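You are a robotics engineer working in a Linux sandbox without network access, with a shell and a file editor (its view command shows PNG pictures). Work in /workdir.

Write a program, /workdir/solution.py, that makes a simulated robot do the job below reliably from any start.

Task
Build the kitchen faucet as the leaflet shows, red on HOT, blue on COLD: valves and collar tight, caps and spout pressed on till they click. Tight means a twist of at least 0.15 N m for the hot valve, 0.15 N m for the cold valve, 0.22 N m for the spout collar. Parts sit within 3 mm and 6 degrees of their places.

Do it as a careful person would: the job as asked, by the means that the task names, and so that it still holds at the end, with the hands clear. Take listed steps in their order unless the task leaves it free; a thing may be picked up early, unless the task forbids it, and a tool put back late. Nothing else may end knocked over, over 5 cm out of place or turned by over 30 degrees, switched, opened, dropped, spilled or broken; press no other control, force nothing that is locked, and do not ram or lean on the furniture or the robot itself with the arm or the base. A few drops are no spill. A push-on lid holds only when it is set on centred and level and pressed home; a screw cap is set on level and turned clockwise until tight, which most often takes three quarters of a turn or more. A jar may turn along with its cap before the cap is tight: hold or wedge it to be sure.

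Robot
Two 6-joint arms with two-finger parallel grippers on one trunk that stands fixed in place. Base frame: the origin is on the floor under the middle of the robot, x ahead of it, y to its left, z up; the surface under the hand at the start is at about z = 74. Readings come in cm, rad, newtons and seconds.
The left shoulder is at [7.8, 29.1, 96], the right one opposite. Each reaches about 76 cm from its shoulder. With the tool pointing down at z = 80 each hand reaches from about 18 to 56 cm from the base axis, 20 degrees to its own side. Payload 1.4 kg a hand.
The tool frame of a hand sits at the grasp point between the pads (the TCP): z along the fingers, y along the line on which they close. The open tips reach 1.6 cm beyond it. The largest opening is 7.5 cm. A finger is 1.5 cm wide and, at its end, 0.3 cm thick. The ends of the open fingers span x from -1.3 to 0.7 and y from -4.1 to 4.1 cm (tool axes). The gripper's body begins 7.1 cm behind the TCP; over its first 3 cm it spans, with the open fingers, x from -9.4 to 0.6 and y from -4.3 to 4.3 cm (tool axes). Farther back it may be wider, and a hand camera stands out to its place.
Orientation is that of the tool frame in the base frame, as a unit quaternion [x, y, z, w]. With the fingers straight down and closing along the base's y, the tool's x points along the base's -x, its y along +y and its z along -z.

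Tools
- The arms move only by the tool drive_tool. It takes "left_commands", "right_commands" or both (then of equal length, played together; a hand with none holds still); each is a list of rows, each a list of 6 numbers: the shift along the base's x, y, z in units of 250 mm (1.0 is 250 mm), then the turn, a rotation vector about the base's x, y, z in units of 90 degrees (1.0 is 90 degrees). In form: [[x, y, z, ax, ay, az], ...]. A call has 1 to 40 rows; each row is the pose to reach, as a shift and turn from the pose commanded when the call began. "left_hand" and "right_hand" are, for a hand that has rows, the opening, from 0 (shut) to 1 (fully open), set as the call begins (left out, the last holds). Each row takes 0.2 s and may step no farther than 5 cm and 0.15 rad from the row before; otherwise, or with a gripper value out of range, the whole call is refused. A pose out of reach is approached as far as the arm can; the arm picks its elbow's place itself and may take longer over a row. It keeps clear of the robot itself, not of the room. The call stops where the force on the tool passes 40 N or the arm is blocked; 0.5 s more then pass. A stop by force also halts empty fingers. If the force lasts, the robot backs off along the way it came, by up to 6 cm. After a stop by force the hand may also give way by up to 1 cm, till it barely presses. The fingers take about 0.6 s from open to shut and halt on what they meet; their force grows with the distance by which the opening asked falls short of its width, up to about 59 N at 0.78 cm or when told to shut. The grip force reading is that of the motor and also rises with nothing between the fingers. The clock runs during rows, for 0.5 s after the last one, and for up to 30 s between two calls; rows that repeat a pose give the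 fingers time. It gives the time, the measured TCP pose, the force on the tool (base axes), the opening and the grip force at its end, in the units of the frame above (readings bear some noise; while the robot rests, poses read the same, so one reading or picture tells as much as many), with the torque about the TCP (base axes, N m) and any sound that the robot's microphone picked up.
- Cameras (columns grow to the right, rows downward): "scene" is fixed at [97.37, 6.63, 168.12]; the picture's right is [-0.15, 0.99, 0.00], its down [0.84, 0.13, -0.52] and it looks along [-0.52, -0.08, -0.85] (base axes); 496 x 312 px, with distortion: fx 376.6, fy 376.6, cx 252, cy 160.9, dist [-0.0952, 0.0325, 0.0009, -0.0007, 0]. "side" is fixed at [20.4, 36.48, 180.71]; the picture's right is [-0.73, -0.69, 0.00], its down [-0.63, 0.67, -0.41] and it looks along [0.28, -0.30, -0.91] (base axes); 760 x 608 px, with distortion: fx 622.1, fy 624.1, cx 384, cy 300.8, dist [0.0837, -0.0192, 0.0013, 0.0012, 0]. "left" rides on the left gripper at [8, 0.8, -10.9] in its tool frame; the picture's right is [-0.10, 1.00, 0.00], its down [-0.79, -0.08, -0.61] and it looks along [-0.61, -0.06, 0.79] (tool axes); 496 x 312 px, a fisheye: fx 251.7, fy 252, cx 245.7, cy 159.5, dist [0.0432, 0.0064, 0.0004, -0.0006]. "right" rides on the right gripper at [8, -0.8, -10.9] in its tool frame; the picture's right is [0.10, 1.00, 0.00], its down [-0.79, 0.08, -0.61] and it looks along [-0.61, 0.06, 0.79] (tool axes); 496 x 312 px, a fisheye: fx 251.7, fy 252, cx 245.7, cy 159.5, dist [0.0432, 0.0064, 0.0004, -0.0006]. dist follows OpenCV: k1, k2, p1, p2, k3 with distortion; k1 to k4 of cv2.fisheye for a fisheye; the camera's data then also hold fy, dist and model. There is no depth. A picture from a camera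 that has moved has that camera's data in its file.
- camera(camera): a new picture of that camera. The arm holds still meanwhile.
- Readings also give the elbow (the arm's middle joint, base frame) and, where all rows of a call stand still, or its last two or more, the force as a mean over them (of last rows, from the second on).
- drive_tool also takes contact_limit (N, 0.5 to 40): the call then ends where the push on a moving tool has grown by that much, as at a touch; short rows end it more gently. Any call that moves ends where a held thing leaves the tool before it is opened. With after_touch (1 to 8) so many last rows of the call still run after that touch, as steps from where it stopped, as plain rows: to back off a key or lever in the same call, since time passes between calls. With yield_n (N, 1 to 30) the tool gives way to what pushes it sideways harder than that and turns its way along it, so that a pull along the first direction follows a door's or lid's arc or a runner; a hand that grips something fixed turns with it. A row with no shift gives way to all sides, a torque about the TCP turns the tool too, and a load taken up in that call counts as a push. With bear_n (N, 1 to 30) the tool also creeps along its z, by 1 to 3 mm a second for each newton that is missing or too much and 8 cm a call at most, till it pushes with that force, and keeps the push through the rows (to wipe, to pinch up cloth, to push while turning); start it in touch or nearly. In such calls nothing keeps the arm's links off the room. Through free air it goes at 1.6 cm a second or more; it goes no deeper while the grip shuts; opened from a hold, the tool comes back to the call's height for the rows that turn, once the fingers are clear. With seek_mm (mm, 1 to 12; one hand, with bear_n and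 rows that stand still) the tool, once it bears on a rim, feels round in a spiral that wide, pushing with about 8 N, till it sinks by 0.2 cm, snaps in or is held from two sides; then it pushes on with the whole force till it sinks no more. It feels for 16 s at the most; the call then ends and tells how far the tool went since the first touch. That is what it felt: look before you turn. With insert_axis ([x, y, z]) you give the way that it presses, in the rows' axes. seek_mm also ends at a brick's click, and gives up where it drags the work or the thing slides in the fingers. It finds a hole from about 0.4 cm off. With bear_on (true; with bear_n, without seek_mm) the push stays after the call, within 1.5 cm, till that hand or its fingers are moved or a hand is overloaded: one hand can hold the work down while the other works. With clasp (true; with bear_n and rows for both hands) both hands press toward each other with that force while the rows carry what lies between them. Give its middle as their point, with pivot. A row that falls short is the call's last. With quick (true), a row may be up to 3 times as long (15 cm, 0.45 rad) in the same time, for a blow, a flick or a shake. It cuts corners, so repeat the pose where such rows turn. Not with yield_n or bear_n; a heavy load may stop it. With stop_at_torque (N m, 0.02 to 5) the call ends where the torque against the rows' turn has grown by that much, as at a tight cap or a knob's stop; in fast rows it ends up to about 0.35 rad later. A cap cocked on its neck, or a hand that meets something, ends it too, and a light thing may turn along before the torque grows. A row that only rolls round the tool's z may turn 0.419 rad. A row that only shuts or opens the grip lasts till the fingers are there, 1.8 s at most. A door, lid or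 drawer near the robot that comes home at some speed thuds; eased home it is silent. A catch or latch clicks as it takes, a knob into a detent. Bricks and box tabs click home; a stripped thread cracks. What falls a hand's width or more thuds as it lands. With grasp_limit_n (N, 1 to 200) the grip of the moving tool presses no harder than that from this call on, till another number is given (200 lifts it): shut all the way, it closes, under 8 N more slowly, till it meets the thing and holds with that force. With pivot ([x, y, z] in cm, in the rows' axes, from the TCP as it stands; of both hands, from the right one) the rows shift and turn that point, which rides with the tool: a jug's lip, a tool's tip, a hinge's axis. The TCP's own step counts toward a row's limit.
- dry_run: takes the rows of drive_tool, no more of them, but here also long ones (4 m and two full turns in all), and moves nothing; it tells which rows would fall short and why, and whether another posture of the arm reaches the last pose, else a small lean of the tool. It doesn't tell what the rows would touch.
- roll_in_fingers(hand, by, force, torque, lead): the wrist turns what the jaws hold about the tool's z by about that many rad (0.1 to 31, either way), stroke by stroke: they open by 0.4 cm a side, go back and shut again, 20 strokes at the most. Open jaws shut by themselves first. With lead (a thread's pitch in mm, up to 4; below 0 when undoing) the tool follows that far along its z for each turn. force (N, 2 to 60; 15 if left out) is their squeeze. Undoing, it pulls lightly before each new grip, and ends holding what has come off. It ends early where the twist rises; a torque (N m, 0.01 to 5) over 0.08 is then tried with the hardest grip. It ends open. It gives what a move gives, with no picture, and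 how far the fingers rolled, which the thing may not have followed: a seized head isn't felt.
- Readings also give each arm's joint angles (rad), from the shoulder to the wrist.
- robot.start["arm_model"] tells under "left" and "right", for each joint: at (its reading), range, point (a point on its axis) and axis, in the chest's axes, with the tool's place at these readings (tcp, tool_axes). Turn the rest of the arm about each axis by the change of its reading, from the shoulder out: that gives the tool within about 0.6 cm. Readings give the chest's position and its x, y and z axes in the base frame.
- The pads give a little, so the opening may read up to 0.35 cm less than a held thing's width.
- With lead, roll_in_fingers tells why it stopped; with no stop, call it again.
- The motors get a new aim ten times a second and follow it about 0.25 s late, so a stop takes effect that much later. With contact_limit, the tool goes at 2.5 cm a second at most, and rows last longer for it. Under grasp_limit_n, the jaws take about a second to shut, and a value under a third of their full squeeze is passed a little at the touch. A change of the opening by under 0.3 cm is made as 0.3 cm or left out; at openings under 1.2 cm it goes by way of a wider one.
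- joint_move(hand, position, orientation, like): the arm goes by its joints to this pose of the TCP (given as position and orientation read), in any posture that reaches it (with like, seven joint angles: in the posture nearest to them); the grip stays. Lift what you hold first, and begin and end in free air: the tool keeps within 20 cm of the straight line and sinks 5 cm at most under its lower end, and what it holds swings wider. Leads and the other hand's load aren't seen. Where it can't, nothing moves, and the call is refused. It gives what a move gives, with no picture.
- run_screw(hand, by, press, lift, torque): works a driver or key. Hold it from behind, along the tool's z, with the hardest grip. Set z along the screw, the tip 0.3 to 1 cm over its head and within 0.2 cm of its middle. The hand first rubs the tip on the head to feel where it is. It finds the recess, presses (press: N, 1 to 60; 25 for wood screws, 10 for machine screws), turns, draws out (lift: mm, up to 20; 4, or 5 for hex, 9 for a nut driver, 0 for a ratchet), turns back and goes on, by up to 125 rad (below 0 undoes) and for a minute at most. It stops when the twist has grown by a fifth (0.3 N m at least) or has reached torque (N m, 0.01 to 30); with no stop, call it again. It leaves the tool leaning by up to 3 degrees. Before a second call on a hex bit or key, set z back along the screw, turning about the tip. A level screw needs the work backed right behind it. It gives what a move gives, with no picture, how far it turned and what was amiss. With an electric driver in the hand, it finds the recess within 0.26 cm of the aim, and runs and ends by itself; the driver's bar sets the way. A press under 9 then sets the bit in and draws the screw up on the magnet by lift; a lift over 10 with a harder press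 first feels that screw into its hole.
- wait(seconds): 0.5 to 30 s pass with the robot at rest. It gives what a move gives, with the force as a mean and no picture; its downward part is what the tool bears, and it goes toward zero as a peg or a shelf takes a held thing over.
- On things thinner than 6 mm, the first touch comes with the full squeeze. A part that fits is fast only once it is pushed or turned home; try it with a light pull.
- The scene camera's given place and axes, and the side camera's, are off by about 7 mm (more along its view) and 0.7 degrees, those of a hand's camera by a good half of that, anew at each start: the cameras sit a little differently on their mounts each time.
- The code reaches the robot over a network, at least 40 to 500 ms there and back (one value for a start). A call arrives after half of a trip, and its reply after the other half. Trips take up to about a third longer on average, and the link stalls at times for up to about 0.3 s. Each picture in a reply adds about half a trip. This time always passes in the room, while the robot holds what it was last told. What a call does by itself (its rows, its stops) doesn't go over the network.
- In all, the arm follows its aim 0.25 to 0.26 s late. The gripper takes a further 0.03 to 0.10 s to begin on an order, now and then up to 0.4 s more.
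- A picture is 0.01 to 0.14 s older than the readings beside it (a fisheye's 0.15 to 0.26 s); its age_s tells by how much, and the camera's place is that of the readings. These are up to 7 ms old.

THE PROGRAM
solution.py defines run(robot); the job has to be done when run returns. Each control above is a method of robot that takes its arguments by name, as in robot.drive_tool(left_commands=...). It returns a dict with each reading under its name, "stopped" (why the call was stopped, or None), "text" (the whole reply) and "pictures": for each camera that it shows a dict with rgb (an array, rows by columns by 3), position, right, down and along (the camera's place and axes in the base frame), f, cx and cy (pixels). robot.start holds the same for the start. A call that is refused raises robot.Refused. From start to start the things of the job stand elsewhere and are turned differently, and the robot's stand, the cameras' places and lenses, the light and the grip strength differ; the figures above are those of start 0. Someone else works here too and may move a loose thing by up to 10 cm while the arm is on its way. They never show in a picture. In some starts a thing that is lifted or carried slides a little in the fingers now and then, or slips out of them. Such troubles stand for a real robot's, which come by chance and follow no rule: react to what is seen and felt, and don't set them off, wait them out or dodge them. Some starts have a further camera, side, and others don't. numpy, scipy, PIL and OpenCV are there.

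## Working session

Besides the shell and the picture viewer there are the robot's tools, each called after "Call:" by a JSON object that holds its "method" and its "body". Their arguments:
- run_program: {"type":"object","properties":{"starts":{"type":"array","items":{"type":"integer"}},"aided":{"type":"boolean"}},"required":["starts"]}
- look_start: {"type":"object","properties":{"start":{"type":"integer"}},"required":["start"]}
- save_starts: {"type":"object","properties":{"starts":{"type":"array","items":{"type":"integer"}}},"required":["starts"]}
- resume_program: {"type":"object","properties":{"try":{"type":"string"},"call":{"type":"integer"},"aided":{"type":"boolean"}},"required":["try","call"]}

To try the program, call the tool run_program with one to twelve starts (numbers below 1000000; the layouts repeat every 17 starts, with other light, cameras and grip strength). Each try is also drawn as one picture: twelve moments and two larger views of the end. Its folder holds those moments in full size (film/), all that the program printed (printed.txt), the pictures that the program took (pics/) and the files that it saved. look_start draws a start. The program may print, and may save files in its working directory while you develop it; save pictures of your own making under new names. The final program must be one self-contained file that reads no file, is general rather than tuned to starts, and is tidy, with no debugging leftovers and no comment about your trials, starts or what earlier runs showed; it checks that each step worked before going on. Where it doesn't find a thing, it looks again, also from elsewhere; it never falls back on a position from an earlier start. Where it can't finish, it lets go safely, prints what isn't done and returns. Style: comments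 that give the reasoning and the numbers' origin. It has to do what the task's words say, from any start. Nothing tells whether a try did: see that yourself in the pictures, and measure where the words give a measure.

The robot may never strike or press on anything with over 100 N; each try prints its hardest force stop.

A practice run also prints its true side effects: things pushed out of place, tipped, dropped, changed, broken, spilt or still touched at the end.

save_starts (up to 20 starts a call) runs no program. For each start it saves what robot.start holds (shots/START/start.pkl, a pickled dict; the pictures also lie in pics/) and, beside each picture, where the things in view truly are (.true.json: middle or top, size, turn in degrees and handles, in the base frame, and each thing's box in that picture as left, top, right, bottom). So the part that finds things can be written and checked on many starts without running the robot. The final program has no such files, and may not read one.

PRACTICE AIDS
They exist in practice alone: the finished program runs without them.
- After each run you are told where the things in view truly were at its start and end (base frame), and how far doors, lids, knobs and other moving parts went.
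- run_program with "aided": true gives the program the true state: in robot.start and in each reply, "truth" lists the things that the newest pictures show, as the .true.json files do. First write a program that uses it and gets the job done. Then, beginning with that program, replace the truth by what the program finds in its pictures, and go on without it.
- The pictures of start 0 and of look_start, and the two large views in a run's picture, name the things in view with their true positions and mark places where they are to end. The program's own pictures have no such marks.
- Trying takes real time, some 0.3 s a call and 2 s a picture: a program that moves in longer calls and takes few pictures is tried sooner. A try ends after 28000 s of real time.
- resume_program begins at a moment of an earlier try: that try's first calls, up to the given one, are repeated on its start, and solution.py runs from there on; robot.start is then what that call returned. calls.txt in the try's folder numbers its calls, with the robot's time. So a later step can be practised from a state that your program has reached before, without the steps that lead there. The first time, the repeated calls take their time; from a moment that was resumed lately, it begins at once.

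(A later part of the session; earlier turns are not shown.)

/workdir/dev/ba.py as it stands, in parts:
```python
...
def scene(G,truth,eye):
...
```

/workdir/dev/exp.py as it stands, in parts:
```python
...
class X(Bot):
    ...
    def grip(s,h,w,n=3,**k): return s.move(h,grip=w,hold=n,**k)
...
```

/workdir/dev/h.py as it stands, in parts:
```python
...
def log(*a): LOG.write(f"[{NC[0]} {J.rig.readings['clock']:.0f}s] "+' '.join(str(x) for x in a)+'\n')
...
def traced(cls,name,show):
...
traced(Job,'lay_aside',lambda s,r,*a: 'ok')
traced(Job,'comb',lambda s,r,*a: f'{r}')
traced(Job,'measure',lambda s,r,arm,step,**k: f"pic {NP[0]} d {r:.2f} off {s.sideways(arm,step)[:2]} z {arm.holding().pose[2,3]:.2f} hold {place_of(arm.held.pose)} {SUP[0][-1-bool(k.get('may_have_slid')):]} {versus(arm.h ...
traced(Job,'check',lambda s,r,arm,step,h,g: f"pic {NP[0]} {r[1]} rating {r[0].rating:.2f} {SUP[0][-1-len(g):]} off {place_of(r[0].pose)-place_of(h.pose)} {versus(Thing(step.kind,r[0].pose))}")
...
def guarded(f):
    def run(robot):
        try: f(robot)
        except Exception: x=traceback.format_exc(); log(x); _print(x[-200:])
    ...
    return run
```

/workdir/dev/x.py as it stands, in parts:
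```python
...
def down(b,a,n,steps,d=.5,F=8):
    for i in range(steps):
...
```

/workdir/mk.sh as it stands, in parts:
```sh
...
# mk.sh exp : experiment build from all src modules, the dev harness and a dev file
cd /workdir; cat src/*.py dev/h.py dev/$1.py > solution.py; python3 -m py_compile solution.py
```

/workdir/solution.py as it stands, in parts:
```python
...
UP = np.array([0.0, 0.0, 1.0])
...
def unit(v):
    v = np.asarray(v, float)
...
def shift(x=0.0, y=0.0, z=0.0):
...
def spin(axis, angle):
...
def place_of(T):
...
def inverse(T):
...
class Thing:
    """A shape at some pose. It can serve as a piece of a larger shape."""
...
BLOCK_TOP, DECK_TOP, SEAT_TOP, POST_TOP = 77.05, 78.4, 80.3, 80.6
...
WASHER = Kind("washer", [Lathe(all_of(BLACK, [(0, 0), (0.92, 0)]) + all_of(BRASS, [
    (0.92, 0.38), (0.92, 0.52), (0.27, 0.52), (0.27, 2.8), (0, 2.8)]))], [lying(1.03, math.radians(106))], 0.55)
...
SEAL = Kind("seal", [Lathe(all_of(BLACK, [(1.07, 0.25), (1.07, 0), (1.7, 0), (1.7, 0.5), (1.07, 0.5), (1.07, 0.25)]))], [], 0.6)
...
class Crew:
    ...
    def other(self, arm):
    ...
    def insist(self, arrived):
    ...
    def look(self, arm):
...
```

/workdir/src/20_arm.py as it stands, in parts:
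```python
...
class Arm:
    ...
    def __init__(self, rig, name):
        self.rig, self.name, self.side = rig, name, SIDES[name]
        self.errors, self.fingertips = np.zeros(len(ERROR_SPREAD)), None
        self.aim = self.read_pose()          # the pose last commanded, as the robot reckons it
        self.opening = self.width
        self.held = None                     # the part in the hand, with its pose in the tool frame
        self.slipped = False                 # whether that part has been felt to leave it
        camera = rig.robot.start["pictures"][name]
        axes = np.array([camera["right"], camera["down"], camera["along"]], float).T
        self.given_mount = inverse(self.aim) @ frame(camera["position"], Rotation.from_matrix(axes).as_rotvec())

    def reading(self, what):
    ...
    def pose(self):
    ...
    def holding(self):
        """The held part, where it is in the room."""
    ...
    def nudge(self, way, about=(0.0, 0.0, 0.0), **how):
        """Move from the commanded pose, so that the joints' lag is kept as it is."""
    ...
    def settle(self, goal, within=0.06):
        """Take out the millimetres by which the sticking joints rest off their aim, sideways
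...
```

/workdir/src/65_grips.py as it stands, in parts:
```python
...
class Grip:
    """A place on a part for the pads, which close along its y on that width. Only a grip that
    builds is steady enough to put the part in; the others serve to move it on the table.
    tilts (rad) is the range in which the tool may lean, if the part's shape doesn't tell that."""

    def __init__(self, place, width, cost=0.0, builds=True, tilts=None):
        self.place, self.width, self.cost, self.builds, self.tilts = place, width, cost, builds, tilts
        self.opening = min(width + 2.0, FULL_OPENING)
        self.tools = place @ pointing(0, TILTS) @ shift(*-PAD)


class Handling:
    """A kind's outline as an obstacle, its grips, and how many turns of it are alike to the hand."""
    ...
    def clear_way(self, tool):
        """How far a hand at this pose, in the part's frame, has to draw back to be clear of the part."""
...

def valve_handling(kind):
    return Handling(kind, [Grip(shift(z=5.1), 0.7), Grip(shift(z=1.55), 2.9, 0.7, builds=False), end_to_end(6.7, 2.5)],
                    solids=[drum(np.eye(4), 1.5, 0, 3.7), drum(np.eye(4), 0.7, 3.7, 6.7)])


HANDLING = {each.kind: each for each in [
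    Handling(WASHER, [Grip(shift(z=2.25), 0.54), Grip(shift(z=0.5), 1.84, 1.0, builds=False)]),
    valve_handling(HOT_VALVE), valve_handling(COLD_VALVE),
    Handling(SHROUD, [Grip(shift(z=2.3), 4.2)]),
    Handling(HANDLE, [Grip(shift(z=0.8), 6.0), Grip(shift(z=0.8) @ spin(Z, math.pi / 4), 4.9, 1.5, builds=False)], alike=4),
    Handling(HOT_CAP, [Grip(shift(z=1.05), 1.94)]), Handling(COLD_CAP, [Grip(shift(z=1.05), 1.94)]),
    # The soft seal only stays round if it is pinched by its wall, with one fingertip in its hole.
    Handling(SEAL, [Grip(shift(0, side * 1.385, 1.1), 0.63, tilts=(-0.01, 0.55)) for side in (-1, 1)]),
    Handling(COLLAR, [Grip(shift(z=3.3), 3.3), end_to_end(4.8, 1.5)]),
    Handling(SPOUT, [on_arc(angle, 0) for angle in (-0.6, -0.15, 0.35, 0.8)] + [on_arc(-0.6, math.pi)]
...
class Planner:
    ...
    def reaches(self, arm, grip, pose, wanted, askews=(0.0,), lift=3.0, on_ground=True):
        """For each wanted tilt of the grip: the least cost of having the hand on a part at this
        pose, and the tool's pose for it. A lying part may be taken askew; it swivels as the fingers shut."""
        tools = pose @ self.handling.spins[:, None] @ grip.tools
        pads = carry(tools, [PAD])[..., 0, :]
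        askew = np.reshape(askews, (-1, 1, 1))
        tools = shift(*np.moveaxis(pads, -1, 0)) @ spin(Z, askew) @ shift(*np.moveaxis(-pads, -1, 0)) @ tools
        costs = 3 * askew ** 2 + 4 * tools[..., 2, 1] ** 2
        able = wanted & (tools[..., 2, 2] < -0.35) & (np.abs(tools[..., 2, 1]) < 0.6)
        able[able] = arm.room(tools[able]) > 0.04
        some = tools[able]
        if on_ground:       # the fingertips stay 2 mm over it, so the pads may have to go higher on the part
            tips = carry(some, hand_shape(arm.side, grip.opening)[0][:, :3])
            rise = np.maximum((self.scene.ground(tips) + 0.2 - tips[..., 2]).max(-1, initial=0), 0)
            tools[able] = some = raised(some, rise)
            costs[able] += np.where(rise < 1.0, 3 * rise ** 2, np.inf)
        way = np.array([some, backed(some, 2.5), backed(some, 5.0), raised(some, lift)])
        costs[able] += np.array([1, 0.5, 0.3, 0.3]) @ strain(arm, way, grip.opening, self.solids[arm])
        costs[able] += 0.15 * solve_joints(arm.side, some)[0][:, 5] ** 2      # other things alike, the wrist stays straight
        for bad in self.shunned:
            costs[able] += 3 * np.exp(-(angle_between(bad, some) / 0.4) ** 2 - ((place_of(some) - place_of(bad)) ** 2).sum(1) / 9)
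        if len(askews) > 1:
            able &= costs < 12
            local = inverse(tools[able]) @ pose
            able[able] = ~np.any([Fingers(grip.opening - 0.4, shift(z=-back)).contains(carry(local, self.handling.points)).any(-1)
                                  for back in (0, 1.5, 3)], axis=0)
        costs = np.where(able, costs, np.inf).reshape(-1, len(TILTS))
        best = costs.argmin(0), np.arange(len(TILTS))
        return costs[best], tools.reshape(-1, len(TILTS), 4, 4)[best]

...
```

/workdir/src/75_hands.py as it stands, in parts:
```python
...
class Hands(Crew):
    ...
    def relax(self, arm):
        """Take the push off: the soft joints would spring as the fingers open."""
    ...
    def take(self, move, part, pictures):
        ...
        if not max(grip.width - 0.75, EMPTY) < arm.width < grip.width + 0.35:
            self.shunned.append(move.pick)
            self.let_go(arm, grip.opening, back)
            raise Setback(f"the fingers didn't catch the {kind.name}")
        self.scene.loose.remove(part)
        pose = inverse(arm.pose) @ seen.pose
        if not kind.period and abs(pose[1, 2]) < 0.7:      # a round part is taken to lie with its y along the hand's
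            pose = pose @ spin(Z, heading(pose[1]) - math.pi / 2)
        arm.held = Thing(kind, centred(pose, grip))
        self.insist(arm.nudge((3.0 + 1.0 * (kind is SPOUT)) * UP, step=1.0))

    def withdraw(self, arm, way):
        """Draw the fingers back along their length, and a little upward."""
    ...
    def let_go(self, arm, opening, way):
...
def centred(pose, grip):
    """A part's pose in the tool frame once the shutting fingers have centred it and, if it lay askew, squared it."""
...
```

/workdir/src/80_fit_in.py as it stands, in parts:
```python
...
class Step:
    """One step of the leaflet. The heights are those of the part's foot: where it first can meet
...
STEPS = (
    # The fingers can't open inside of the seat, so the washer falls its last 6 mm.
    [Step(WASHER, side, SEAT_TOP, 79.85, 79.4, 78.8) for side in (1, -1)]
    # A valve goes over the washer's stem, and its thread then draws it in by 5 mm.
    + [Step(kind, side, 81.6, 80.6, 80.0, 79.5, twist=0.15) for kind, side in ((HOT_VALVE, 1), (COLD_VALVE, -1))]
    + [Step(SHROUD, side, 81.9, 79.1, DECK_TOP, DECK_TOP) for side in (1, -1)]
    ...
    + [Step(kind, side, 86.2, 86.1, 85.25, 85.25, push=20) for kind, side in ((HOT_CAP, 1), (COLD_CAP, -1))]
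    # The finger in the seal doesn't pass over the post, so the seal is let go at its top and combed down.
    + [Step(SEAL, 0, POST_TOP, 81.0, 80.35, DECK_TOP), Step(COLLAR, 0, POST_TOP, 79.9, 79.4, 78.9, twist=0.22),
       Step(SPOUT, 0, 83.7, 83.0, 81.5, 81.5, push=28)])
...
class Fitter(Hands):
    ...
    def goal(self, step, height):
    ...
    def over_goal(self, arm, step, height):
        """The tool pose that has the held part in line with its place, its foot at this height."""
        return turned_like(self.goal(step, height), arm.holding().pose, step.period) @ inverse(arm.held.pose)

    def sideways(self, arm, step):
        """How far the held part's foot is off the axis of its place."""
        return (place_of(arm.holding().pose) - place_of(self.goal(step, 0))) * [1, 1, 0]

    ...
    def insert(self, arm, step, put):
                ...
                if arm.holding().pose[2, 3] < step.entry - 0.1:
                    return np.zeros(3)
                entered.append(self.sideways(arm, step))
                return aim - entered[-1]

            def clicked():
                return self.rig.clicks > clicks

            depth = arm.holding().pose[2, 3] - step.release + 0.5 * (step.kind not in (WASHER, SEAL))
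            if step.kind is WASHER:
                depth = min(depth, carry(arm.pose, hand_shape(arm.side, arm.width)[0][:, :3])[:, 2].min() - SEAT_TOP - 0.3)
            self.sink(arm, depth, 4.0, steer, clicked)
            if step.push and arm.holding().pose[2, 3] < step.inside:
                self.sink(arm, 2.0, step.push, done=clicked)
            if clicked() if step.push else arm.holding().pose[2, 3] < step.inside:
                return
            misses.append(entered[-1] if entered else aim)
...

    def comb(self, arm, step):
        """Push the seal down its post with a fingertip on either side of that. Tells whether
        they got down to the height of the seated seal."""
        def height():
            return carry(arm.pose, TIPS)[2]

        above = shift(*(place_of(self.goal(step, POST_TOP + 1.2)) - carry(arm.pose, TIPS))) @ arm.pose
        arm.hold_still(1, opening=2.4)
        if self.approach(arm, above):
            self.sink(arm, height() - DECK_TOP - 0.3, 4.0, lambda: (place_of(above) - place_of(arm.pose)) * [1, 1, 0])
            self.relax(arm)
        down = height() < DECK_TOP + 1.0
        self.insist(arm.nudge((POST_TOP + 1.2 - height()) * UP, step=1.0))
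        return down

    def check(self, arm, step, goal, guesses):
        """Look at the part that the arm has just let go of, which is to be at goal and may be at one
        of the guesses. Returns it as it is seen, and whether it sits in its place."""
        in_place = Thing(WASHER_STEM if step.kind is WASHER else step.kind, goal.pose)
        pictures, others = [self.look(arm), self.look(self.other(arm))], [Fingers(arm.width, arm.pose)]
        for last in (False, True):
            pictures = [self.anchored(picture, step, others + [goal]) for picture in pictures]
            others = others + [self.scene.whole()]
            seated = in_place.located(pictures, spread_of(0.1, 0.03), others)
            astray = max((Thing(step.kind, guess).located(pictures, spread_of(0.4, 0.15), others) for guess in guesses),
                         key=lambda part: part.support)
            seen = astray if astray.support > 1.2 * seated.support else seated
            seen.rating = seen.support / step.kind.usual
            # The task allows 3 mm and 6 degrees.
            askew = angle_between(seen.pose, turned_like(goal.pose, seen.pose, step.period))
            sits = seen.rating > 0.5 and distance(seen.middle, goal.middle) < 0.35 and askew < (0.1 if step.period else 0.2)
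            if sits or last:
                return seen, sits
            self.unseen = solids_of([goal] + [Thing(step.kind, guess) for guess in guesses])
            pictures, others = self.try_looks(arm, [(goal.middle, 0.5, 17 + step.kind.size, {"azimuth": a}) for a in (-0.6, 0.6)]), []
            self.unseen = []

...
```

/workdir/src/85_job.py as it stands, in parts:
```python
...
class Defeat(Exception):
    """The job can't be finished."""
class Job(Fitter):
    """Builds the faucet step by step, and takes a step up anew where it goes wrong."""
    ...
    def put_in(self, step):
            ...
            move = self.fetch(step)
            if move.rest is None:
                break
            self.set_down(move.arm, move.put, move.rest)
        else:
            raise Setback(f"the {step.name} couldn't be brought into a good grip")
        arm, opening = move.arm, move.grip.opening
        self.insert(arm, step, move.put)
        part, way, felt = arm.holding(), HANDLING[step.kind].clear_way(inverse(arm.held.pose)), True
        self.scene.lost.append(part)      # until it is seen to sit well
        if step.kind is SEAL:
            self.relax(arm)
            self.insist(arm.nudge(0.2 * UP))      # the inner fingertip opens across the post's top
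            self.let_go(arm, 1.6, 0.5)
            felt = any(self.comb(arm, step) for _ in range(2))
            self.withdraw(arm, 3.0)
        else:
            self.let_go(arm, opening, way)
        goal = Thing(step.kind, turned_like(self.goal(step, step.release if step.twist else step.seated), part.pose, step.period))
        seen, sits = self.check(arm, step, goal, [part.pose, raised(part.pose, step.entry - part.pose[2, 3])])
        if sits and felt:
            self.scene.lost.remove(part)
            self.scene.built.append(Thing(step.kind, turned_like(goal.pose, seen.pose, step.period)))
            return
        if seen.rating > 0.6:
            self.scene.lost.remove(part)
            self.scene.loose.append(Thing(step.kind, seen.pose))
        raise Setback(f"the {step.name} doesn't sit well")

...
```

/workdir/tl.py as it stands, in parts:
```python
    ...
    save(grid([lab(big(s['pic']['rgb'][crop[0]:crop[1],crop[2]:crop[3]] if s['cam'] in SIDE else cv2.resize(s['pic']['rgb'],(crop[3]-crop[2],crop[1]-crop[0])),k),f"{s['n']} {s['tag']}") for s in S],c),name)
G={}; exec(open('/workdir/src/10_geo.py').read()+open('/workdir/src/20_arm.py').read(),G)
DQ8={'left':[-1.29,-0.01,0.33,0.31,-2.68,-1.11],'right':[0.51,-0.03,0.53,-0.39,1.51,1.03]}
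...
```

```bash
cd /workdir; cat src/50_faucet.py src/55_parts.py src/60_scene.py
```

```text
# ------------------------------------------------------------------ the faucet's base

# Sizes (cm) were measured in pictures. The faucet's frame lies on the floor under its middle,
# with x pointing away from the robot, so heights in it are those of the base frame.
BLOCK_TOP, DECK_TOP, SEAT_TOP, POST_TOP = 77.05, 78.4, 80.3, 80.6
SEAT_Y = 10.15
BLOCK = Prism([(5, 15), (-5, 15), (-5, -15), (5, -15)], 74.35, BLOCK_TOP, WOOD)
DECK = block(np.eye(4), 3.0, 13.0, BLOCK_TOP, DECK_TOP)
SEAT = [(1.56, DECK_TOP, BRASS), (1.61, SEAT_TOP, BRASS), (1.04, SEAT_TOP, BORE), (1.04, DECK_TOP)]
POST = [(0.89, DECK_TOP, BRASS), (0.89, POST_TOP - 0.17, BRASS), (0.72, POST_TOP, BRASS), (0.58, POST_TOP, BORE), (0, POST_TOP)]
PIPES = [Lathe(SEAT, shift(y=SEAT_Y)), Lathe(SEAT, shift(y=-SEAT_Y)), Lathe(POST)]
# Seen from above: a frame of wood round the pale deck, two brass seats, and the table round it.
FAUCET_PATTERN = np.concatenate([
    patch(4.75, 14.75, 77.0, WOOD, 1.0, hole=(3.25, 13.25)), patch(2.0, 7.5, 78.5, PALE, 0.5),
    patch(2.0, 7.5, 78.5, WOOD, -0.5), patch(8.0, 18.0, 77.0, WOOD, -0.7, hole=(6.5, 16.5))]
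    + [patch(1.25, 1.25, 80.0, BRASS, 0.4, at=(0, y)) for y in (SEAT_Y, -SEAT_Y)])
FAUCET = Shape([BLOCK, DECK] + PIPES, (0, 0, DECK_TOP), 22.0)


def spot_faucet(pictures):
    """Where each picture, taken as its camera's place was read, shows the faucet: (picture, pose).

    The cameras are off by some centimetres each, so the pictures first vote for a region."""
    yaws = np.radians(np.arange(-24, 25, 3))
    views = [Overview([picture], (10, -50), (85, 50), cell=0.5) for picture in pictures]
    scores = np.array([[view.match(FAUCET_PATTERN, yaw) for yaw in yaws] for view in views])
    votes = sum(cv2.dilate(np.maximum(score, 0) ** 2, np.ones((15, 15))) for score in scores.max(1))
    votes = cv2.GaussianBlur(votes, (0, 0), 4)
    grid = views[0].grid
    near = np.linalg.norm(grid - grid.reshape(-1, 2)[votes.argmax()], axis=-1) < 6
    found = []
    for picture, score in zip(pictures, scores * near):
        k, i, j = np.unravel_index(score.argmax(), score.shape)
        if score[k, i, j] > 0.7:
            found.append((picture, shift(*grid[i, j]) @ spin(Z, yaws[k])))
    return found


def find_fingertips(arm, pictures):
    """Where the camera sees the middle between the open fingertips, in its own frame."""
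    blend = copy.copy(pictures[0])
    blend.rgb = np.median([picture.rgb for picture in pictures], axis=0)   # a calm background
    blend.plain, blend.own_hand = np.full_like(blend.plain, 255), []
    hand = Thing(Shape([Fingers(FULL_OPENING)], (0, 0, 0), 7.0), blend.tool)
    fit = Fit(hand, blend, blend.pose @ shift(z=11.0), spread_of((0.25, 0.25, 0.45), 0.008))
    if fit.support > 0.6:
        arm.fingertips = carry(inverse(blend.pose) @ fit.pose, [0, 0, TIP])


def calibrate(faucet):
    """Find the arms' set-up errors, and where the faucet stands, so that all its fits agree."""
    fits, middle = faucet.fits, shift(*faucet.shape.middle)
    arms = list(dict.fromkeys(fit.picture.arm for fit in fits))
    by_arm = [np.array([fit.picture.arm is arm for fit in fits]) for arm in arms]
    tools = np.array([fit.picture.read_tool for fit in fits])
    seen = np.array([inverse(fit.picture.pose) @ fit.pose @ middle for fit in fits])
    scale = np.linalg.inv(np.linalg.cholesky([fit.doubt for fit in fits]))

    def stand(values):
        return faucet.pose @ shift(*values[-3:-1]) @ spin(Z, values[-1])

    def misfits(values):
        found, expected = np.zeros_like(seen), stand(values) @ middle
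        for arm, mine, errors in zip(arms, by_arm, values[:-3].reshape(len(arms), -1)):
            arm.errors = errors * ERROR_SPREAD
            found[mine] = arm.to_true(tools[mine]) @ arm.mount @ seen[mine]
        return np.einsum("nij,nj->ni", scale, np.c_[place_of(found) - place_of(expected), rotvec_between(expected, found)])

    def residuals(values):
        rows = (misfits(values) * weights).ravel()
        tips = [(carry(arm.mount, arm.fingertips) - [0, 0, TIP]) / 0.03 for arm in arms if arm.fingertips is not None]
        return np.concatenate([rows, values[:-3], values[-3:] / 10] + tips)

    values = np.concatenate([arm.errors / ERROR_SPREAD for arm in arms] + [np.zeros(3)])
    weights = np.ones((len(fits), 1))
    for _ in range(4):      # a fit that went astray loses its say, round by round
        values = least_squares(residuals, values, ftol=1e-3).x
        misfit = (misfits(values) ** 2).mean(1, keepdims=True)
        weights = 1 / (1 + misfit / max(3.0, np.median(misfit)))
    faucet.pose = stand(values)
    return np.sqrt(misfit[:, 0])


# ------------------------------------------------------------------ the loose parts

# A part's frame has its origin in the middle of its foot and its z upward, as it is built in.
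# Its shape (cm) was measured in close pictures.

def lying(height, tilt=math.pi / 2):
    """A part's pose at rest on level 0, its foot's middle at height, tilted toward x."""
    return shift(z=height) @ spin(Y, tilt)


def upside_down(length):
    return lying(length, math.pi)


PATTERN_HEIGHTS = np.array([0.25, 0.45, 1.1, 2.0, 3.0, 4.5])


class Kind(Shape):
    """One kind of part. It can rest standing or in the given poses, and looks the same after a
    turn by period about its axis. Edge fits of it usually find that share of its edges."""

    def __init__(self, name, pieces, rests, usual, period=0.0):
        self.name, self.usual, self.period = name, usual, period
        axis = np.arange(-14, 4, 0.2)
        points = np.stack(np.meshgrid(axis, axis[axis > -4], np.arange(0.1, 18, 0.2)), -1).reshape(-1, 3)
        self.body = points[np.any([piece.contains(points) for piece in pieces], axis=0)]
        middle = (self.body.min(0) + self.body.max(0)) / 2
        super().__init__(pieces, middle, np.linalg.norm(self.body - middle, axis=1).max())
        self.rests = [shift(*-carry(rest, self.middle)[:2]) @ rest for rest in [np.eye(4)] + rests]

    def pattern(self, rest):
        """Pattern rows for the part at rest: its colours inside of it, and not in a rim round it."""
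        axis = np.arange(-round(self.size + 1.5), round(self.size + 1.5) + 0.1, CELL)
        heights = PATTERN_HEIGHTS[PATTERN_HEIGHTS < carry(rest, self.body)[:, 2].max()]
        grid = np.stack(np.meshgrid(axis, axis, heights, indexing="ij"), -1)
        local, material = carry(inverse(rest), grid), np.full(grid.shape[:3], -1)
        for piece in self.pieces:
            inside = piece.contains(local)
            material[inside] = piece.material_at(local[inside])
        away = ndimage.distance_transform_edt((material < 0).all(-1), CELL)
        rim = grid[(away > 0.4) & (away < 1.3)].reshape(-1, 3)
        material[material == MIRROR] = -1 if abs(rest[2, 2]) > 0.9 else PALE
        materials, counts = np.unique(material[(material >= 0) & (material != BORE)], return_counts=True)
        rows = []
        for each, share in zip(materials, np.sqrt(counts) / np.sqrt(counts).sum()):
            mine = grid[material == each]
            for points, weight in ((mine, share), (rim[np.isin(rim[:, 2], mine[:, 2])], -share)):
                rows.append(np.c_[points, np.tile([each, weight / len(points)], (len(points), 1))])
        return np.concatenate(rows)

    def yaws(self, rest):
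        """The turns about the vertical that make a difference in this rest."""
        upright = abs(rest[2, 2]) > 0.99
        return np.arange(0, max(self.period if upright else 2 * math.pi, 0.1) - 0.01, math.radians(15))


def all_of(material, corners):
    return [(r, z, material) for r, z in corners]


def valve(name, colour):
    corners = np.arange(6) * math.pi / 3 + math.pi / 6
    return Kind(name, [
        Lathe(all_of(BRASS, [(0, 0), (0.82, 0), (0.82, 0.77)])),
        Prism(1.5 * np.c_[np.cos(corners), np.sin(corners)], 0.77, 2.32, BRASS),
        Lathe([(0.97, 2.32, BRASS), (0.97, 2.7, colour)] + all_of(BRASS, [
            (0.97, 3.4), (0.82, 3.7), (0.35, 3.7), (0.35, 6.7), (0, 6.7)]))], [lying(1.3)], 0.5, math.pi / 3)


def cap(name, colour, usual):
    outline = all_of(colour, [(0, 0), (0.97, 0), (0.97, 1.17), (0, 1.5)])
    return Kind(name, [Lathe(outline)], [lying(0.97)], usual)


WASHER = Kind("washer", [Lathe(all_of(BLACK, [(0, 0), (0.92, 0)]) + all_of(BRASS, [
    (0.92, 0.38), (0.92, 0.52), (0.27, 0.52), (0.27, 2.8), (0, 2.8)]))], [lying(1.03, math.radians(106))], 0.55)
# Of a washer in its dark seat only the stem shows, and not by its colour.
WASHER_STEM = Shape([Lathe(all_of(PALE, [(0.27, 0.52), (0.27, 2.8), (0, 2.8)]))], WASHER.middle, WASHER.size)
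HOT_VALVE, COLD_VALVE = valve("hot valve", RED), valve("cold valve", BLUE)
SHROUD = Kind("shroud", [Lathe(all_of(MIRROR, [(1.9, 0), (2.1, 0)]) + all_of(PALE, [
    (2.1, 3.78), (1.52, 4.68), (1.2, 5.2), (0.42, 5.2), (0.42, 4.9)]))],
    [lying(2.1), upside_down(5.2)], 0.43)
BALL = [(0.38, 2.06), (0.62, 2.38), (0.62, 2.78), (0.3, 3.0), (0, 3.0)]
BAR = all_of(PALE, [(r, -z) for r, z in BALL[::-1]] + BALL)
HANDLE = Kind("handle", [Lathe(all_of(PALE, [(0.44, 0.3), (0.44, 0), (1.18, 0), (1.18, 1.6), (0.44, 1.6), (0.44, 1.3)]))]
              + [Lathe(BAR, shift(z=0.8) @ spin(axis, math.pi / 2)) for axis in (X, Y)], [], 0.38, math.pi / 2)
HOT_CAP, COLD_CAP = cap("hot cap", RED, 0.75), cap("cold cap", BLUE, 0.52)
SEAL = Kind("seal", [Lathe(all_of(BLACK, [(1.07, 0.25), (1.07, 0), (1.7, 0), (1.7, 0.5), (1.07, 0.5), (1.07, 0.25)]))], [], 0.6)
COLLAR = Kind("collar", [Lathe([(0.95, 1.0, BORE)] + all_of(PALE, [
    (0.95, 0), (1.6, 0), (1.7, 0.07), (1.7, 1.58), (1.62, 1.65), (1.62, 2.53), (1.62, 4.65), (1.47, 4.8)])
    + [(0.85, 4.8, BORE), (0.85, 3.8)])], [lying(1.7), upside_down(4.8)], 0.38)
ARC_HEIGHT, ARC_RADIUS = 10.7, 5.5
SPOUT = Kind("spout", [
    Lathe([(0, 0, BRASS), (0.75, 0, BRASS), (0.75, 0.4, BLACK), (0.75, 0.9, BRASS)] + all_of(PALE, [
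        (0.75, 2.2), (1.1, 2.2), (1.1, 3.0), (0.9, 3.0), (0.9, ARC_HEIGHT)])),
    Bend((-ARC_RADIUS, 0, ARC_HEIGHT), ARC_RADIUS, 0.9),
    Lathe(all_of(PALE, [(0, 8.7), (1.1, 8.7), (1.1, 10.2), (0.9, 10.2), (0.9, ARC_HEIGHT)]), shift(-2 * ARC_RADIUS))],
    [shift(z=1.0) @ spin(X, side * math.pi / 2) for side in (-1, 1)], 0.4, 2 * math.pi)
PARTS = [WASHER, WASHER, HOT_VALVE, COLD_VALVE, SHROUD, SHROUD, HANDLE, HANDLE, HOT_CAP, COLD_CAP, SEAL, COLLAR, SPOUT]


# ------------------------------------------------------------------ the scene

# The faucet is screwed to the table, so the table's edges, the walls at its left and back and
# the counter at its right, with the groceries on that, are measured from it.
TABLE_TOP = block(shift(7.0), 34.5, 48.5, 70.0, TABLE)
SURROUNDINGS = [block(shift(y=69.5), 80, 20, 0, 200), block(shift(63.0), 20, 80, 0, 200),
                block(shift(y=-69.5), 80, 20, 0, 92), block(shift(y=-77.0), 80, 20, 0, 112)]
FAUCET_STEPS = [block(np.eye(4), 5, 15, TABLE, BLOCK_TOP), DECK]
FAUCET_PIPES = [drum(pipe.pose, pipe.corners[1, 0], DECK_TOP, pipe.corners[:, 1].max()) for pipe in PIPES]
FAUCET_BRACKETS = block(np.eye(4), 1.3, 17.6, TABLE, 75.0)
BOARD_TOP = 75.0
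SOCKET = shift(6.4, -3.0)
SPOUT_BOARD = [block(np.eye(4), 10, 7.5, TABLE, BOARD_TOP), drum(SOCKET, 1.5, BOARD_TOP, 77.2),
               block(shift(-5.8, 4.3), 2.3, 1.5, BOARD_TOP, 75.6)]
VALVE_BOARD = [block(np.eye(4), 4, 7, TABLE, BOARD_TOP)] + [drum(shift(y=y), 0.3, BOARD_TOP, 76.4) for y in (-3.5, 3.5)]
# The leaflet is an A3 sheet that leans back from its lower edge.
LEAFLET_LEAN = math.radians(27)
LEAFLET = Solid(shift(z=TABLE) @ spin(Y, LEAFLET_LEAN) @ shift(4.0, 0, 14.85), (4.0, 21.0, 14.85))
UNDER_LEAFLET = block(shift(15.0), 15, 21, 0, 1)
LEAFLET_PATTERN = np.concatenate(
    [patch(0, 20.5, TABLE + up, TOP, -0.25, at=(up * math.tan(LEAFLET_LEAN) + 0.3, 0)) for up in (0.5, 2.0, 4.0, 8.0)]
    + [patch(0.75, 20.5, TABLE, TOP, 0.7, at=(-1.25, 0))]
    + [patch(0.5, 0.75, TABLE + 0.5, TOP, 0.15, at=(0.5, y)) for y in (-22.25, 22.25)])
HALF_TURN = np.radians(np.arange(-90, 90, 3))


def over(solids, places, margin=0.0):
    """Which places (x, y) lie over or under one of the solids, or within margin of that."""
    points = np.concatenate([places[..., :2], 0 * places[..., :1]], -1)
    result = np.zeros(places.shape[:-1], bool)
    for solid in solids:
        result |= Solid(solid.pose, (*solid.half[:2], 1000), solid.is_round).gap(points) < margin
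    return result


def board_pattern(board):
    half_x, half_y = board[0].half[:2]
    return np.r_[patch(half_x - 0.25, half_y - 0.25, BOARD_TOP, WOOD, 1.0),
                 patch(half_x + 1.5, half_y + 1.5, BOARD_TOP, WOOD, -0.8, hole=(half_x + 0.4, half_y + 0.4))]


def band_colour(valve):
    """How red (above 0) or blue (below 0) the pictures of its fits show a valve's band."""
    total = 0
    for fit in valve.fits:
        facing = heading(carry(inverse(fit.pose), place_of(fit.picture.pose))) + np.linspace(-0.9, 0.9, 7)
        band = [(0.97 * math.cos(angle), 0.97 * math.sin(angle), z) for angle in facing for z in (2.85, 3.05, 3.25)]
        total = total + np.sort(sample(fit.picture.materials, fit.picture.project(carry(fit.pose, band))), 0)[-10:].mean(0)
    return (total[RED] - total[BLUE]) / len(valve.fits)


class Scene:
    """Where the faucet, the boards, the leaflet and the parts are."""

    def __init__(self, faucet_pose):
        self.faucet, self.hot_is_left = Thing(FAUCET, faucet_pose), True
        self.spout_board = self.valve_board = self.leaflet = None
        self.loose, self.built = [], []
        self.lost = []       # parts that have gone from where they were last known to be

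    def find_hot_side(self, pictures):
        """A red band round its foot marks the HOT seat, a blue one the COLD."""
        ring = np.array([(1.65 * math.cos(angle), 1.65 * math.sin(angle), z)
                         for angle in np.arange(0, 6.2, 0.3) for z in (78.5, 78.7, 78.9)])
        redness = 0
        for picture, side in itertools.product(pictures, (1, -1)):
            shares = sample(picture.materials, picture.project(carry(self.faucet.pose @ shift(y=side * SEAT_Y), ring))).sum(0)
            redness += side * (shares[RED] - shares[BLUE])
        self.hot_is_left = redness >= 0

    def front(self):
        """The faucet's frame, turned so that HOT is toward y and the spout toward -x."""
        return self.faucet.pose @ spin(Z, 0.0 if self.hot_is_left else math.pi)

    def whole(self):
        """The faucet with the parts that are built in."""
        parts = [Thing(part.shape, inverse(self.faucet.pose) @ part.pose) for part in self.built]
        return Thing(Shape(FAUCET.pieces + parts, FAUCET.middle, FAUCET.size), self.faucet.pose)

    def missing(self):
        """The kinds of the parts that are neither built in nor known to be somewhere."""
        return list((Counter(PARTS) - Counter(part.shape for part in self.loose + self.built)).elements())

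    def rested(self, part):
        """The part tilted into its nearest rest, unless it leans on something."""
        axis = part.pose[:3, 2]
        lean = min((math.acos(rest[2, 2]) - math.acos(np.clip(axis[2], -1, 1)) for rest in part.shape.rests), key=abs)
        if abs(lean) < 0.15 and part.shape is not SPOUT and np.ptp(self.ground(carry(part.pose, part.shape.body))) == 0:
            part.pose = frame(part.middle, lean * unit(np.cross(UP, axis))) @ shift(*-part.middle) @ part.pose
        return part

    def on_faucet(self, solids):
        return placed(self.faucet.pose, solids)

    def fixtures(self):
        return (self.on_faucet(FAUCET_STEPS + FAUCET_PIPES + [FAUCET_BRACKETS] + SURROUNDINGS) + placed(self.leaflet, [LEAFLET])
                + placed(self.spout_board, SPOUT_BOARD) + placed(self.valve_board, VALVE_BOARD))

    def hiding(self):
        """The larger things that a part may be hidden behind."""
        return (self.on_faucet(FAUCET_STEPS + FAUCET_PIPES) + placed(self.leaflet, [LEAFLET])
                + placed(self.spout_board, SPOUT_BOARD[1:2]) + [PLATFORM] + self.built)

    def trust(self, eye, points):
        """Hidden points tell nothing; those seen against anything but the table or a board, little."""
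        ground = eye + (points - eye) * ((eye[2] - TABLE) / (eye[2] - points[:, 2:]))
        calm = over(self.on_faucet([TABLE_TOP]), ground, -0.5) & ~hidden(eye, ground, self.hiding())
        trust = np.ones(len(points))
        trust[~calm] = 0.15 * ~hidden(eye, points[~calm], self.hiding())
        return trust

    def ground(self, places):
        """The height of what a part would rest on at these places."""
        height = np.full(places.shape[:-1], TABLE)
        for solid in (placed(self.spout_board, SPOUT_BOARD[:1]) + placed(self.valve_board, VALVE_BOARD[:1])
                      + self.on_faucet(FAUCET_STEPS)):
            height[over([solid], places)] = solid.pose[2, 3] + solid.half[2]
        return height

    def table_span(self):
        return carry(self.faucet.pose, [(-29, -50, 0), (32, 50, 0)])[:, :2]

    def free_table(self, pictures):
        """An overview of the table, and which of its places a board or the leaflet may be at."""
        steps = self.on_faucet(FAUCET_STEPS)
        view = Overview(pictures, *self.table_span(), trust=lambda eye, points: ~hidden(eye, points, steps))
        return view, over(self.on_faucet([TABLE_TOP]), view.grid, -3) & ~over(steps, view.grid, 3)

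    def find_spout_board(self, view, free):
        board = view.best(board_pattern(SPOUT_BOARD), HALF_TURN, free, 0.55)
        self.spout_board = self.spout_board if board is None else board

    def find_fixtures(self, pictures):
        """Find the boards and the leaflet. Their patterns score about 0.85 where they are."""
        view, free = self.free_table(pictures)
        self.find_spout_board(view, free)
        free &= ~over(placed(self.spout_board, SPOUT_BOARD), view.grid, 3)
        self.valve_board = view.best(board_pattern(VALVE_BOARD), HALF_TURN, free, 0.5)
        free &= over(self.on_faucet([block(shift(26.0), 20, 50, 0, 1)]), view.grid)
        self.leaflet = view.best(LEAFLET_PATTERN, HALF_TURN / 2, free, 0.6)

    def guesses(self, pictures, kinds, span, most):
        """Parts at rest in the places whose colours suit each kind best."""
        view = Overview(pictures, *span, ground=self.ground, trust=self.trust)
        anywhere = (over(self.on_faucet([TABLE_TOP]), view.grid, 0.5) & ~over(self.on_faucet(FAUCET_PIPES), view.grid, 0.5)
                    ) * np.where(over(self.on_faucet([DECK, FAUCET_BRACKETS]), view.grid, 1.0), 0.5, 1.0)
        guesses = []
        for kind in dict.fromkeys(kinds):
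            # The leaflet's edge looks like chrome, but no part's middle comes that close to it.
            odds = anywhere * ~over(placed(self.leaflet, [UNDER_LEAFLET]), view.grid, 0.4 * np.ptp(kind.body[:, 1]))
            for rest in kind.rests:
                pattern, yaws = kind.pattern(rest), kind.yaws(rest)
                scores = np.array([view.match(pattern, yaw) for yaw in yaws]) * odds
                best = scores.max(0)
                peaks = np.argwhere((best == ndimage.maximum_filter(best, 17)) & (best > 0.08))
                for i, j in sorted(peaks.tolist(), key=lambda peak: -best[tuple(peak)])[:most]:
                    place = shift(*view.grid[i, j], view.ground[i, j]) @ spin(Z, yaws[scores[:, i, j].argmax()])
                    guesses.append(Thing(kind, place @ rest))
                    if kind is COLLAR and abs(rest[2, 2]) < 0.5:      # only its edges tell end from end
                        guesses.append(Thing(kind, place @ spin(Z, math.pi) @ rest))
        if SPOUT in kinds and self.spout_board is not None:     # its chrome hardly shows, but its socket is known
            guesses += [Thing(SPOUT, self.spout_board @ spin(Z, yaw) @ raised(SOCKET, BOARD_TOP)) for yaw in (0, math.pi)]
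        return guesses

    def examined(self, guess, pictures):
        """The guess as the three pictures that show it best make it out, with a rating of about
        1 if it is right and under 0.6 if it is wrong."""
        kind, hiding = guess.shape, self.hiding()
        points = carry(guess.pose, kind.body[::len(kind.body) // 40])
        worth = [(sample(p.free, p.project(points)) * ~hidden(place_of(p.pose), points, hiding)).mean() ** 2
                 / distance(place_of(p.pose), guess.middle) for p in pictures]
        pictures = [pictures[k] for k in np.argsort(worth)[::-1][:3] if worth[k] > 0.4 * max(worth)]
        shifts, turns = (0.6, 0.6, 0.15), (0.03, 0.03, 0.15)
        first = guess.fit(pictures[0], shifts, turns, hiding) if pictures else None
        if first is None or first.support < 0.45 * kind.usual:
            return guess
        part = guess.located(pictures, spread_of(shifts, turns), hiding)
        if np.ptp(self.ground(points)) > 0 and part.support > 0.3 * kind.usual:      # it may lean on a step
            leaning = part.located(pictures, spread_of(0.4, 0.2), hiding)
            part = leaning if leaning.support > 1.05 * part.support else part
        part.rating = part.support / kind.usual
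        if kind in (HOT_VALVE, COLD_VALVE) and part.fits:
            part.rating *= ramp(band_colour(part) * (1 if kind is HOT_VALVE else -1), -0.05, 0.08)
        return self.rested(part)

    def find_parts(self, pictures, span):
        """Add the best rated parts of the missing kinds to the loose ones, no two in one place."""
        parts = [self.examined(guess, pictures) for guess in self.guesses(pictures, self.missing(), span, 6)]
        for part in sorted(parts, key=lambda part: -part.rating):
            if part.rating > 0.55 and part.shape in self.missing() and not any(overlap(part, other) for other in self.built):
                rivals = [other for other in self.loose if overlap(part, other)]
                if all(other.shape is not part.shape and other.rating < part.rating for other in rivals):
                    self.loose = [other for other in self.loose if other not in rivals] + [part]
        self.lost = [part for part in self.lost if part.shape in self.missing()]


def overlap(one, two):
    """Whether two parts would fill the same room."""
    return any(b.contains(carry(a.pose, a.shape.body[::7])).mean() > 0.08 for a, b in ((one, two), (two, one))) \
        or distance(one.middle, two.middle) < 1.2
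```

```bash
cd /workdir; cp -r src src_old5; python3 - <<'E'
import re
def sub(f,a,b,n=1):
    s=open(f).read(); assert s.count(a)>=1,(f,a); open(f,'w').write(s.replace(a,b) if n==0 else s.replace(a,b,n))
f='src/65_grips.py'
sub(f,'''    tilts (rad) is the range in which the tool may lean, if the part's shape doesn't tell that."""

    def __init__(self, place, width, cost=0.0, builds=True, tilts=None):
        self.place, self.width, self.cost, self.builds, self.tilts = place, width, cost, builds, tilts
''','''    tilts (rad) is the range in which the tool may lean, if the part's shape doesn't tell that,
    and offer how the part is held off line as it goes in."""

    def __init__(self, place, width, cost=0.0, builds=True, tilts=None, offer=np.eye(4)):
        self.place, self.width, self.cost, self.builds, self.tilts, self.offer = place, width, cost, builds, tilts, offer
''')
sub(f,'''def valve_handling(kind):''','''def by_wall(side):
    """The soft seal only stays round if it is pinched by its wall, with one fingertip in its hole.
    It is offered to its post with its free side low and 3 mm beyond, to hook in behind that."""
    return Grip(shift(0, 1.385 * side, 1.1), 0.63, tilts=(-0.01, 0.55), offer=shift(y=-0.3 * side) @ spin(X, 0.3 * side))


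def valve_handling(kind):''')
sub(f,'''    # The soft seal only stays round if it is pinched by its wall, with one fingertip in its hole.
    Handling(SEAL, [Grip(shift(0, side * 1.385, 1.1), 0.63, tilts=(-0.01, 0.55)) for side in (-1, 1)]),
''','''    Handling(SEAL, [by_wall(-1), by_wall(1)]),
''')
sub(f,"tools = pose @ self.handling.spins[:, None] @ grip.tools","tools = pose @ self.handling.spins[:, None] @ (grip.tools if on_ground else grip.offer @ grip.tools)")
f='src/20_arm.py'
sub(f,"        self.held = None                     # the part in the hand, with its pose in the tool frame\n","        self.held = self.grip = None         # the part in the hand, with its pose in the tool frame, and how it is held\n")
f='src/75_hands.py'
sub(f,"arm.held = Thing(kind, centred(pose, grip))","arm.held, arm.grip = Thing(kind, centred(pose, grip)), grip")
f='src/80_fit_in.py'
sub(f,'''    # The finger in the seal doesn't pass over the post, so the seal is let go at its top and combed down.
    + [Step(SEAL, 0, POST_TOP, 81.0, 80.35, DECK_TOP),''','''    # The finger in the seal doesn't pass over the post, so the seal is let go at its top.
    + [Step(SEAL, 0, POST_TOP + 0.2, 81.0, 80.8, DECK_TOP),''')
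sub(f,"step.period) @ inverse(arm.held.pose)\n","step.period) @ arm.grip.offer @ inverse(arm.held.pose)\n")
sub(f,"(place_of(arm.holding().pose) - place_of(self.goal(step, 0)))","(place_of(arm.holding().pose @ inverse(arm.grip.offer)) - place_of(self.goal(step, 0)))")
sub(f,"+ 0.5 * (step.kind not in (WASHER, SEAL))","+ 0.7 * (step.kind is not WASHER)")
s=open(f).read(); a=s.index("    def comb("); b=s.index("    def check(")
s=s[:a]+'''    def slip_on(self, arm):
        """Draw the seal's pinched side out over the post's edge, till its free side bears on the post."""
        outward = unit(arm.pose[:3, 1] * [1, 1, 0]) * np.sign(arm.grip.place[1, 3])
        self.relax(arm)
        arm.settle(shift(*(0.55 * outward + 0.1 * UP)) @ arm.pose, 0.1)

'''+s[b:]
open(f,'w').write(s)
f='src/85_job.py'
sub(f,'''        part, way, felt = arm.holding(), HANDLING[step.kind].clear_way(inverse(arm.held.pose)), True
        self.scene.lost.append(part)      # until it is seen to sit well
        if step.kind is SEAL:
            self.relax(arm)
            self.insist(arm.nudge(0.2 * UP))      # the inner fingertip opens across the post's top
            self.let_go(arm, 1.6, 0.5)
            felt = any(self.comb(arm, step) for _ in range(2))
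            self.withdraw(arm, 3.0)
        else:
            self.let_go(arm, opening, way)
''','''        if step.kind is SEAL:
            self.slip_on(arm)
            opening = 2.0       # the inner fingertip opens across the post's top
        part = arm.holding()
        self.scene.lost.append(part)      # until it is seen to sit well
        self.let_go(arm, opening, HANDLING[step.kind].clear_way(inverse(arm.held.pose)))
''')
sub(f,"if sits and felt:","if sits:")
sub('dev/h.py',"traced(Job,'comb',lambda s,r,*a: f'{r}')\n","")
E
cat dev/g4.py; cat > dev/g5.py <<'E'
# seal only, with extra pictures round the release; stops at the first verdict
STEPS[:]=STEPS[10:11]
_slip=Job.slip_on
def slip_on(s,arm):
    s.look(arm); s.look(s.other(arm)); a=place_of(arm.pose); _slip(s,arm); s.look(arm); s.look(s.other(arm)); log('   slip pic',NP[0],place_of(arm.pose)-a,'tooly',arm.pose[:3,1],arm.reading('force'))
Job.slip_on=slip_on
_check=Job.check
def check(s,*a):
    r=_check(s,*a)
    if not r[1]: raise Defeat('dev: not seated')
    return r
Job.check=check
run=guarded(run)
E
./mk.sh g5; ls v/cache*; python3 -c "import ast;ast.parse(open('solution.py').read())"
```

```text
# only the middle: seal, collar, spout
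STEPS[:]=STEPS[10:]
FRESH[0]=True
run=guarded(run)
v/cache0.pkl
v/cache1.pkl
v/cache10.pkl
v/cache2.pkl
v/cache3.pkl
v/cache4.pkl
v/cache5.pkl
v/cache6.pkl
```

```bash
cd /workdir; rm v/cache2.pkl v/cache4.pkl; free -m
```

```text
               total        used        free      shared  buff/cache   available
Mem:            3984         336        3538          13         338        3648
Swap:              0           0           0
```

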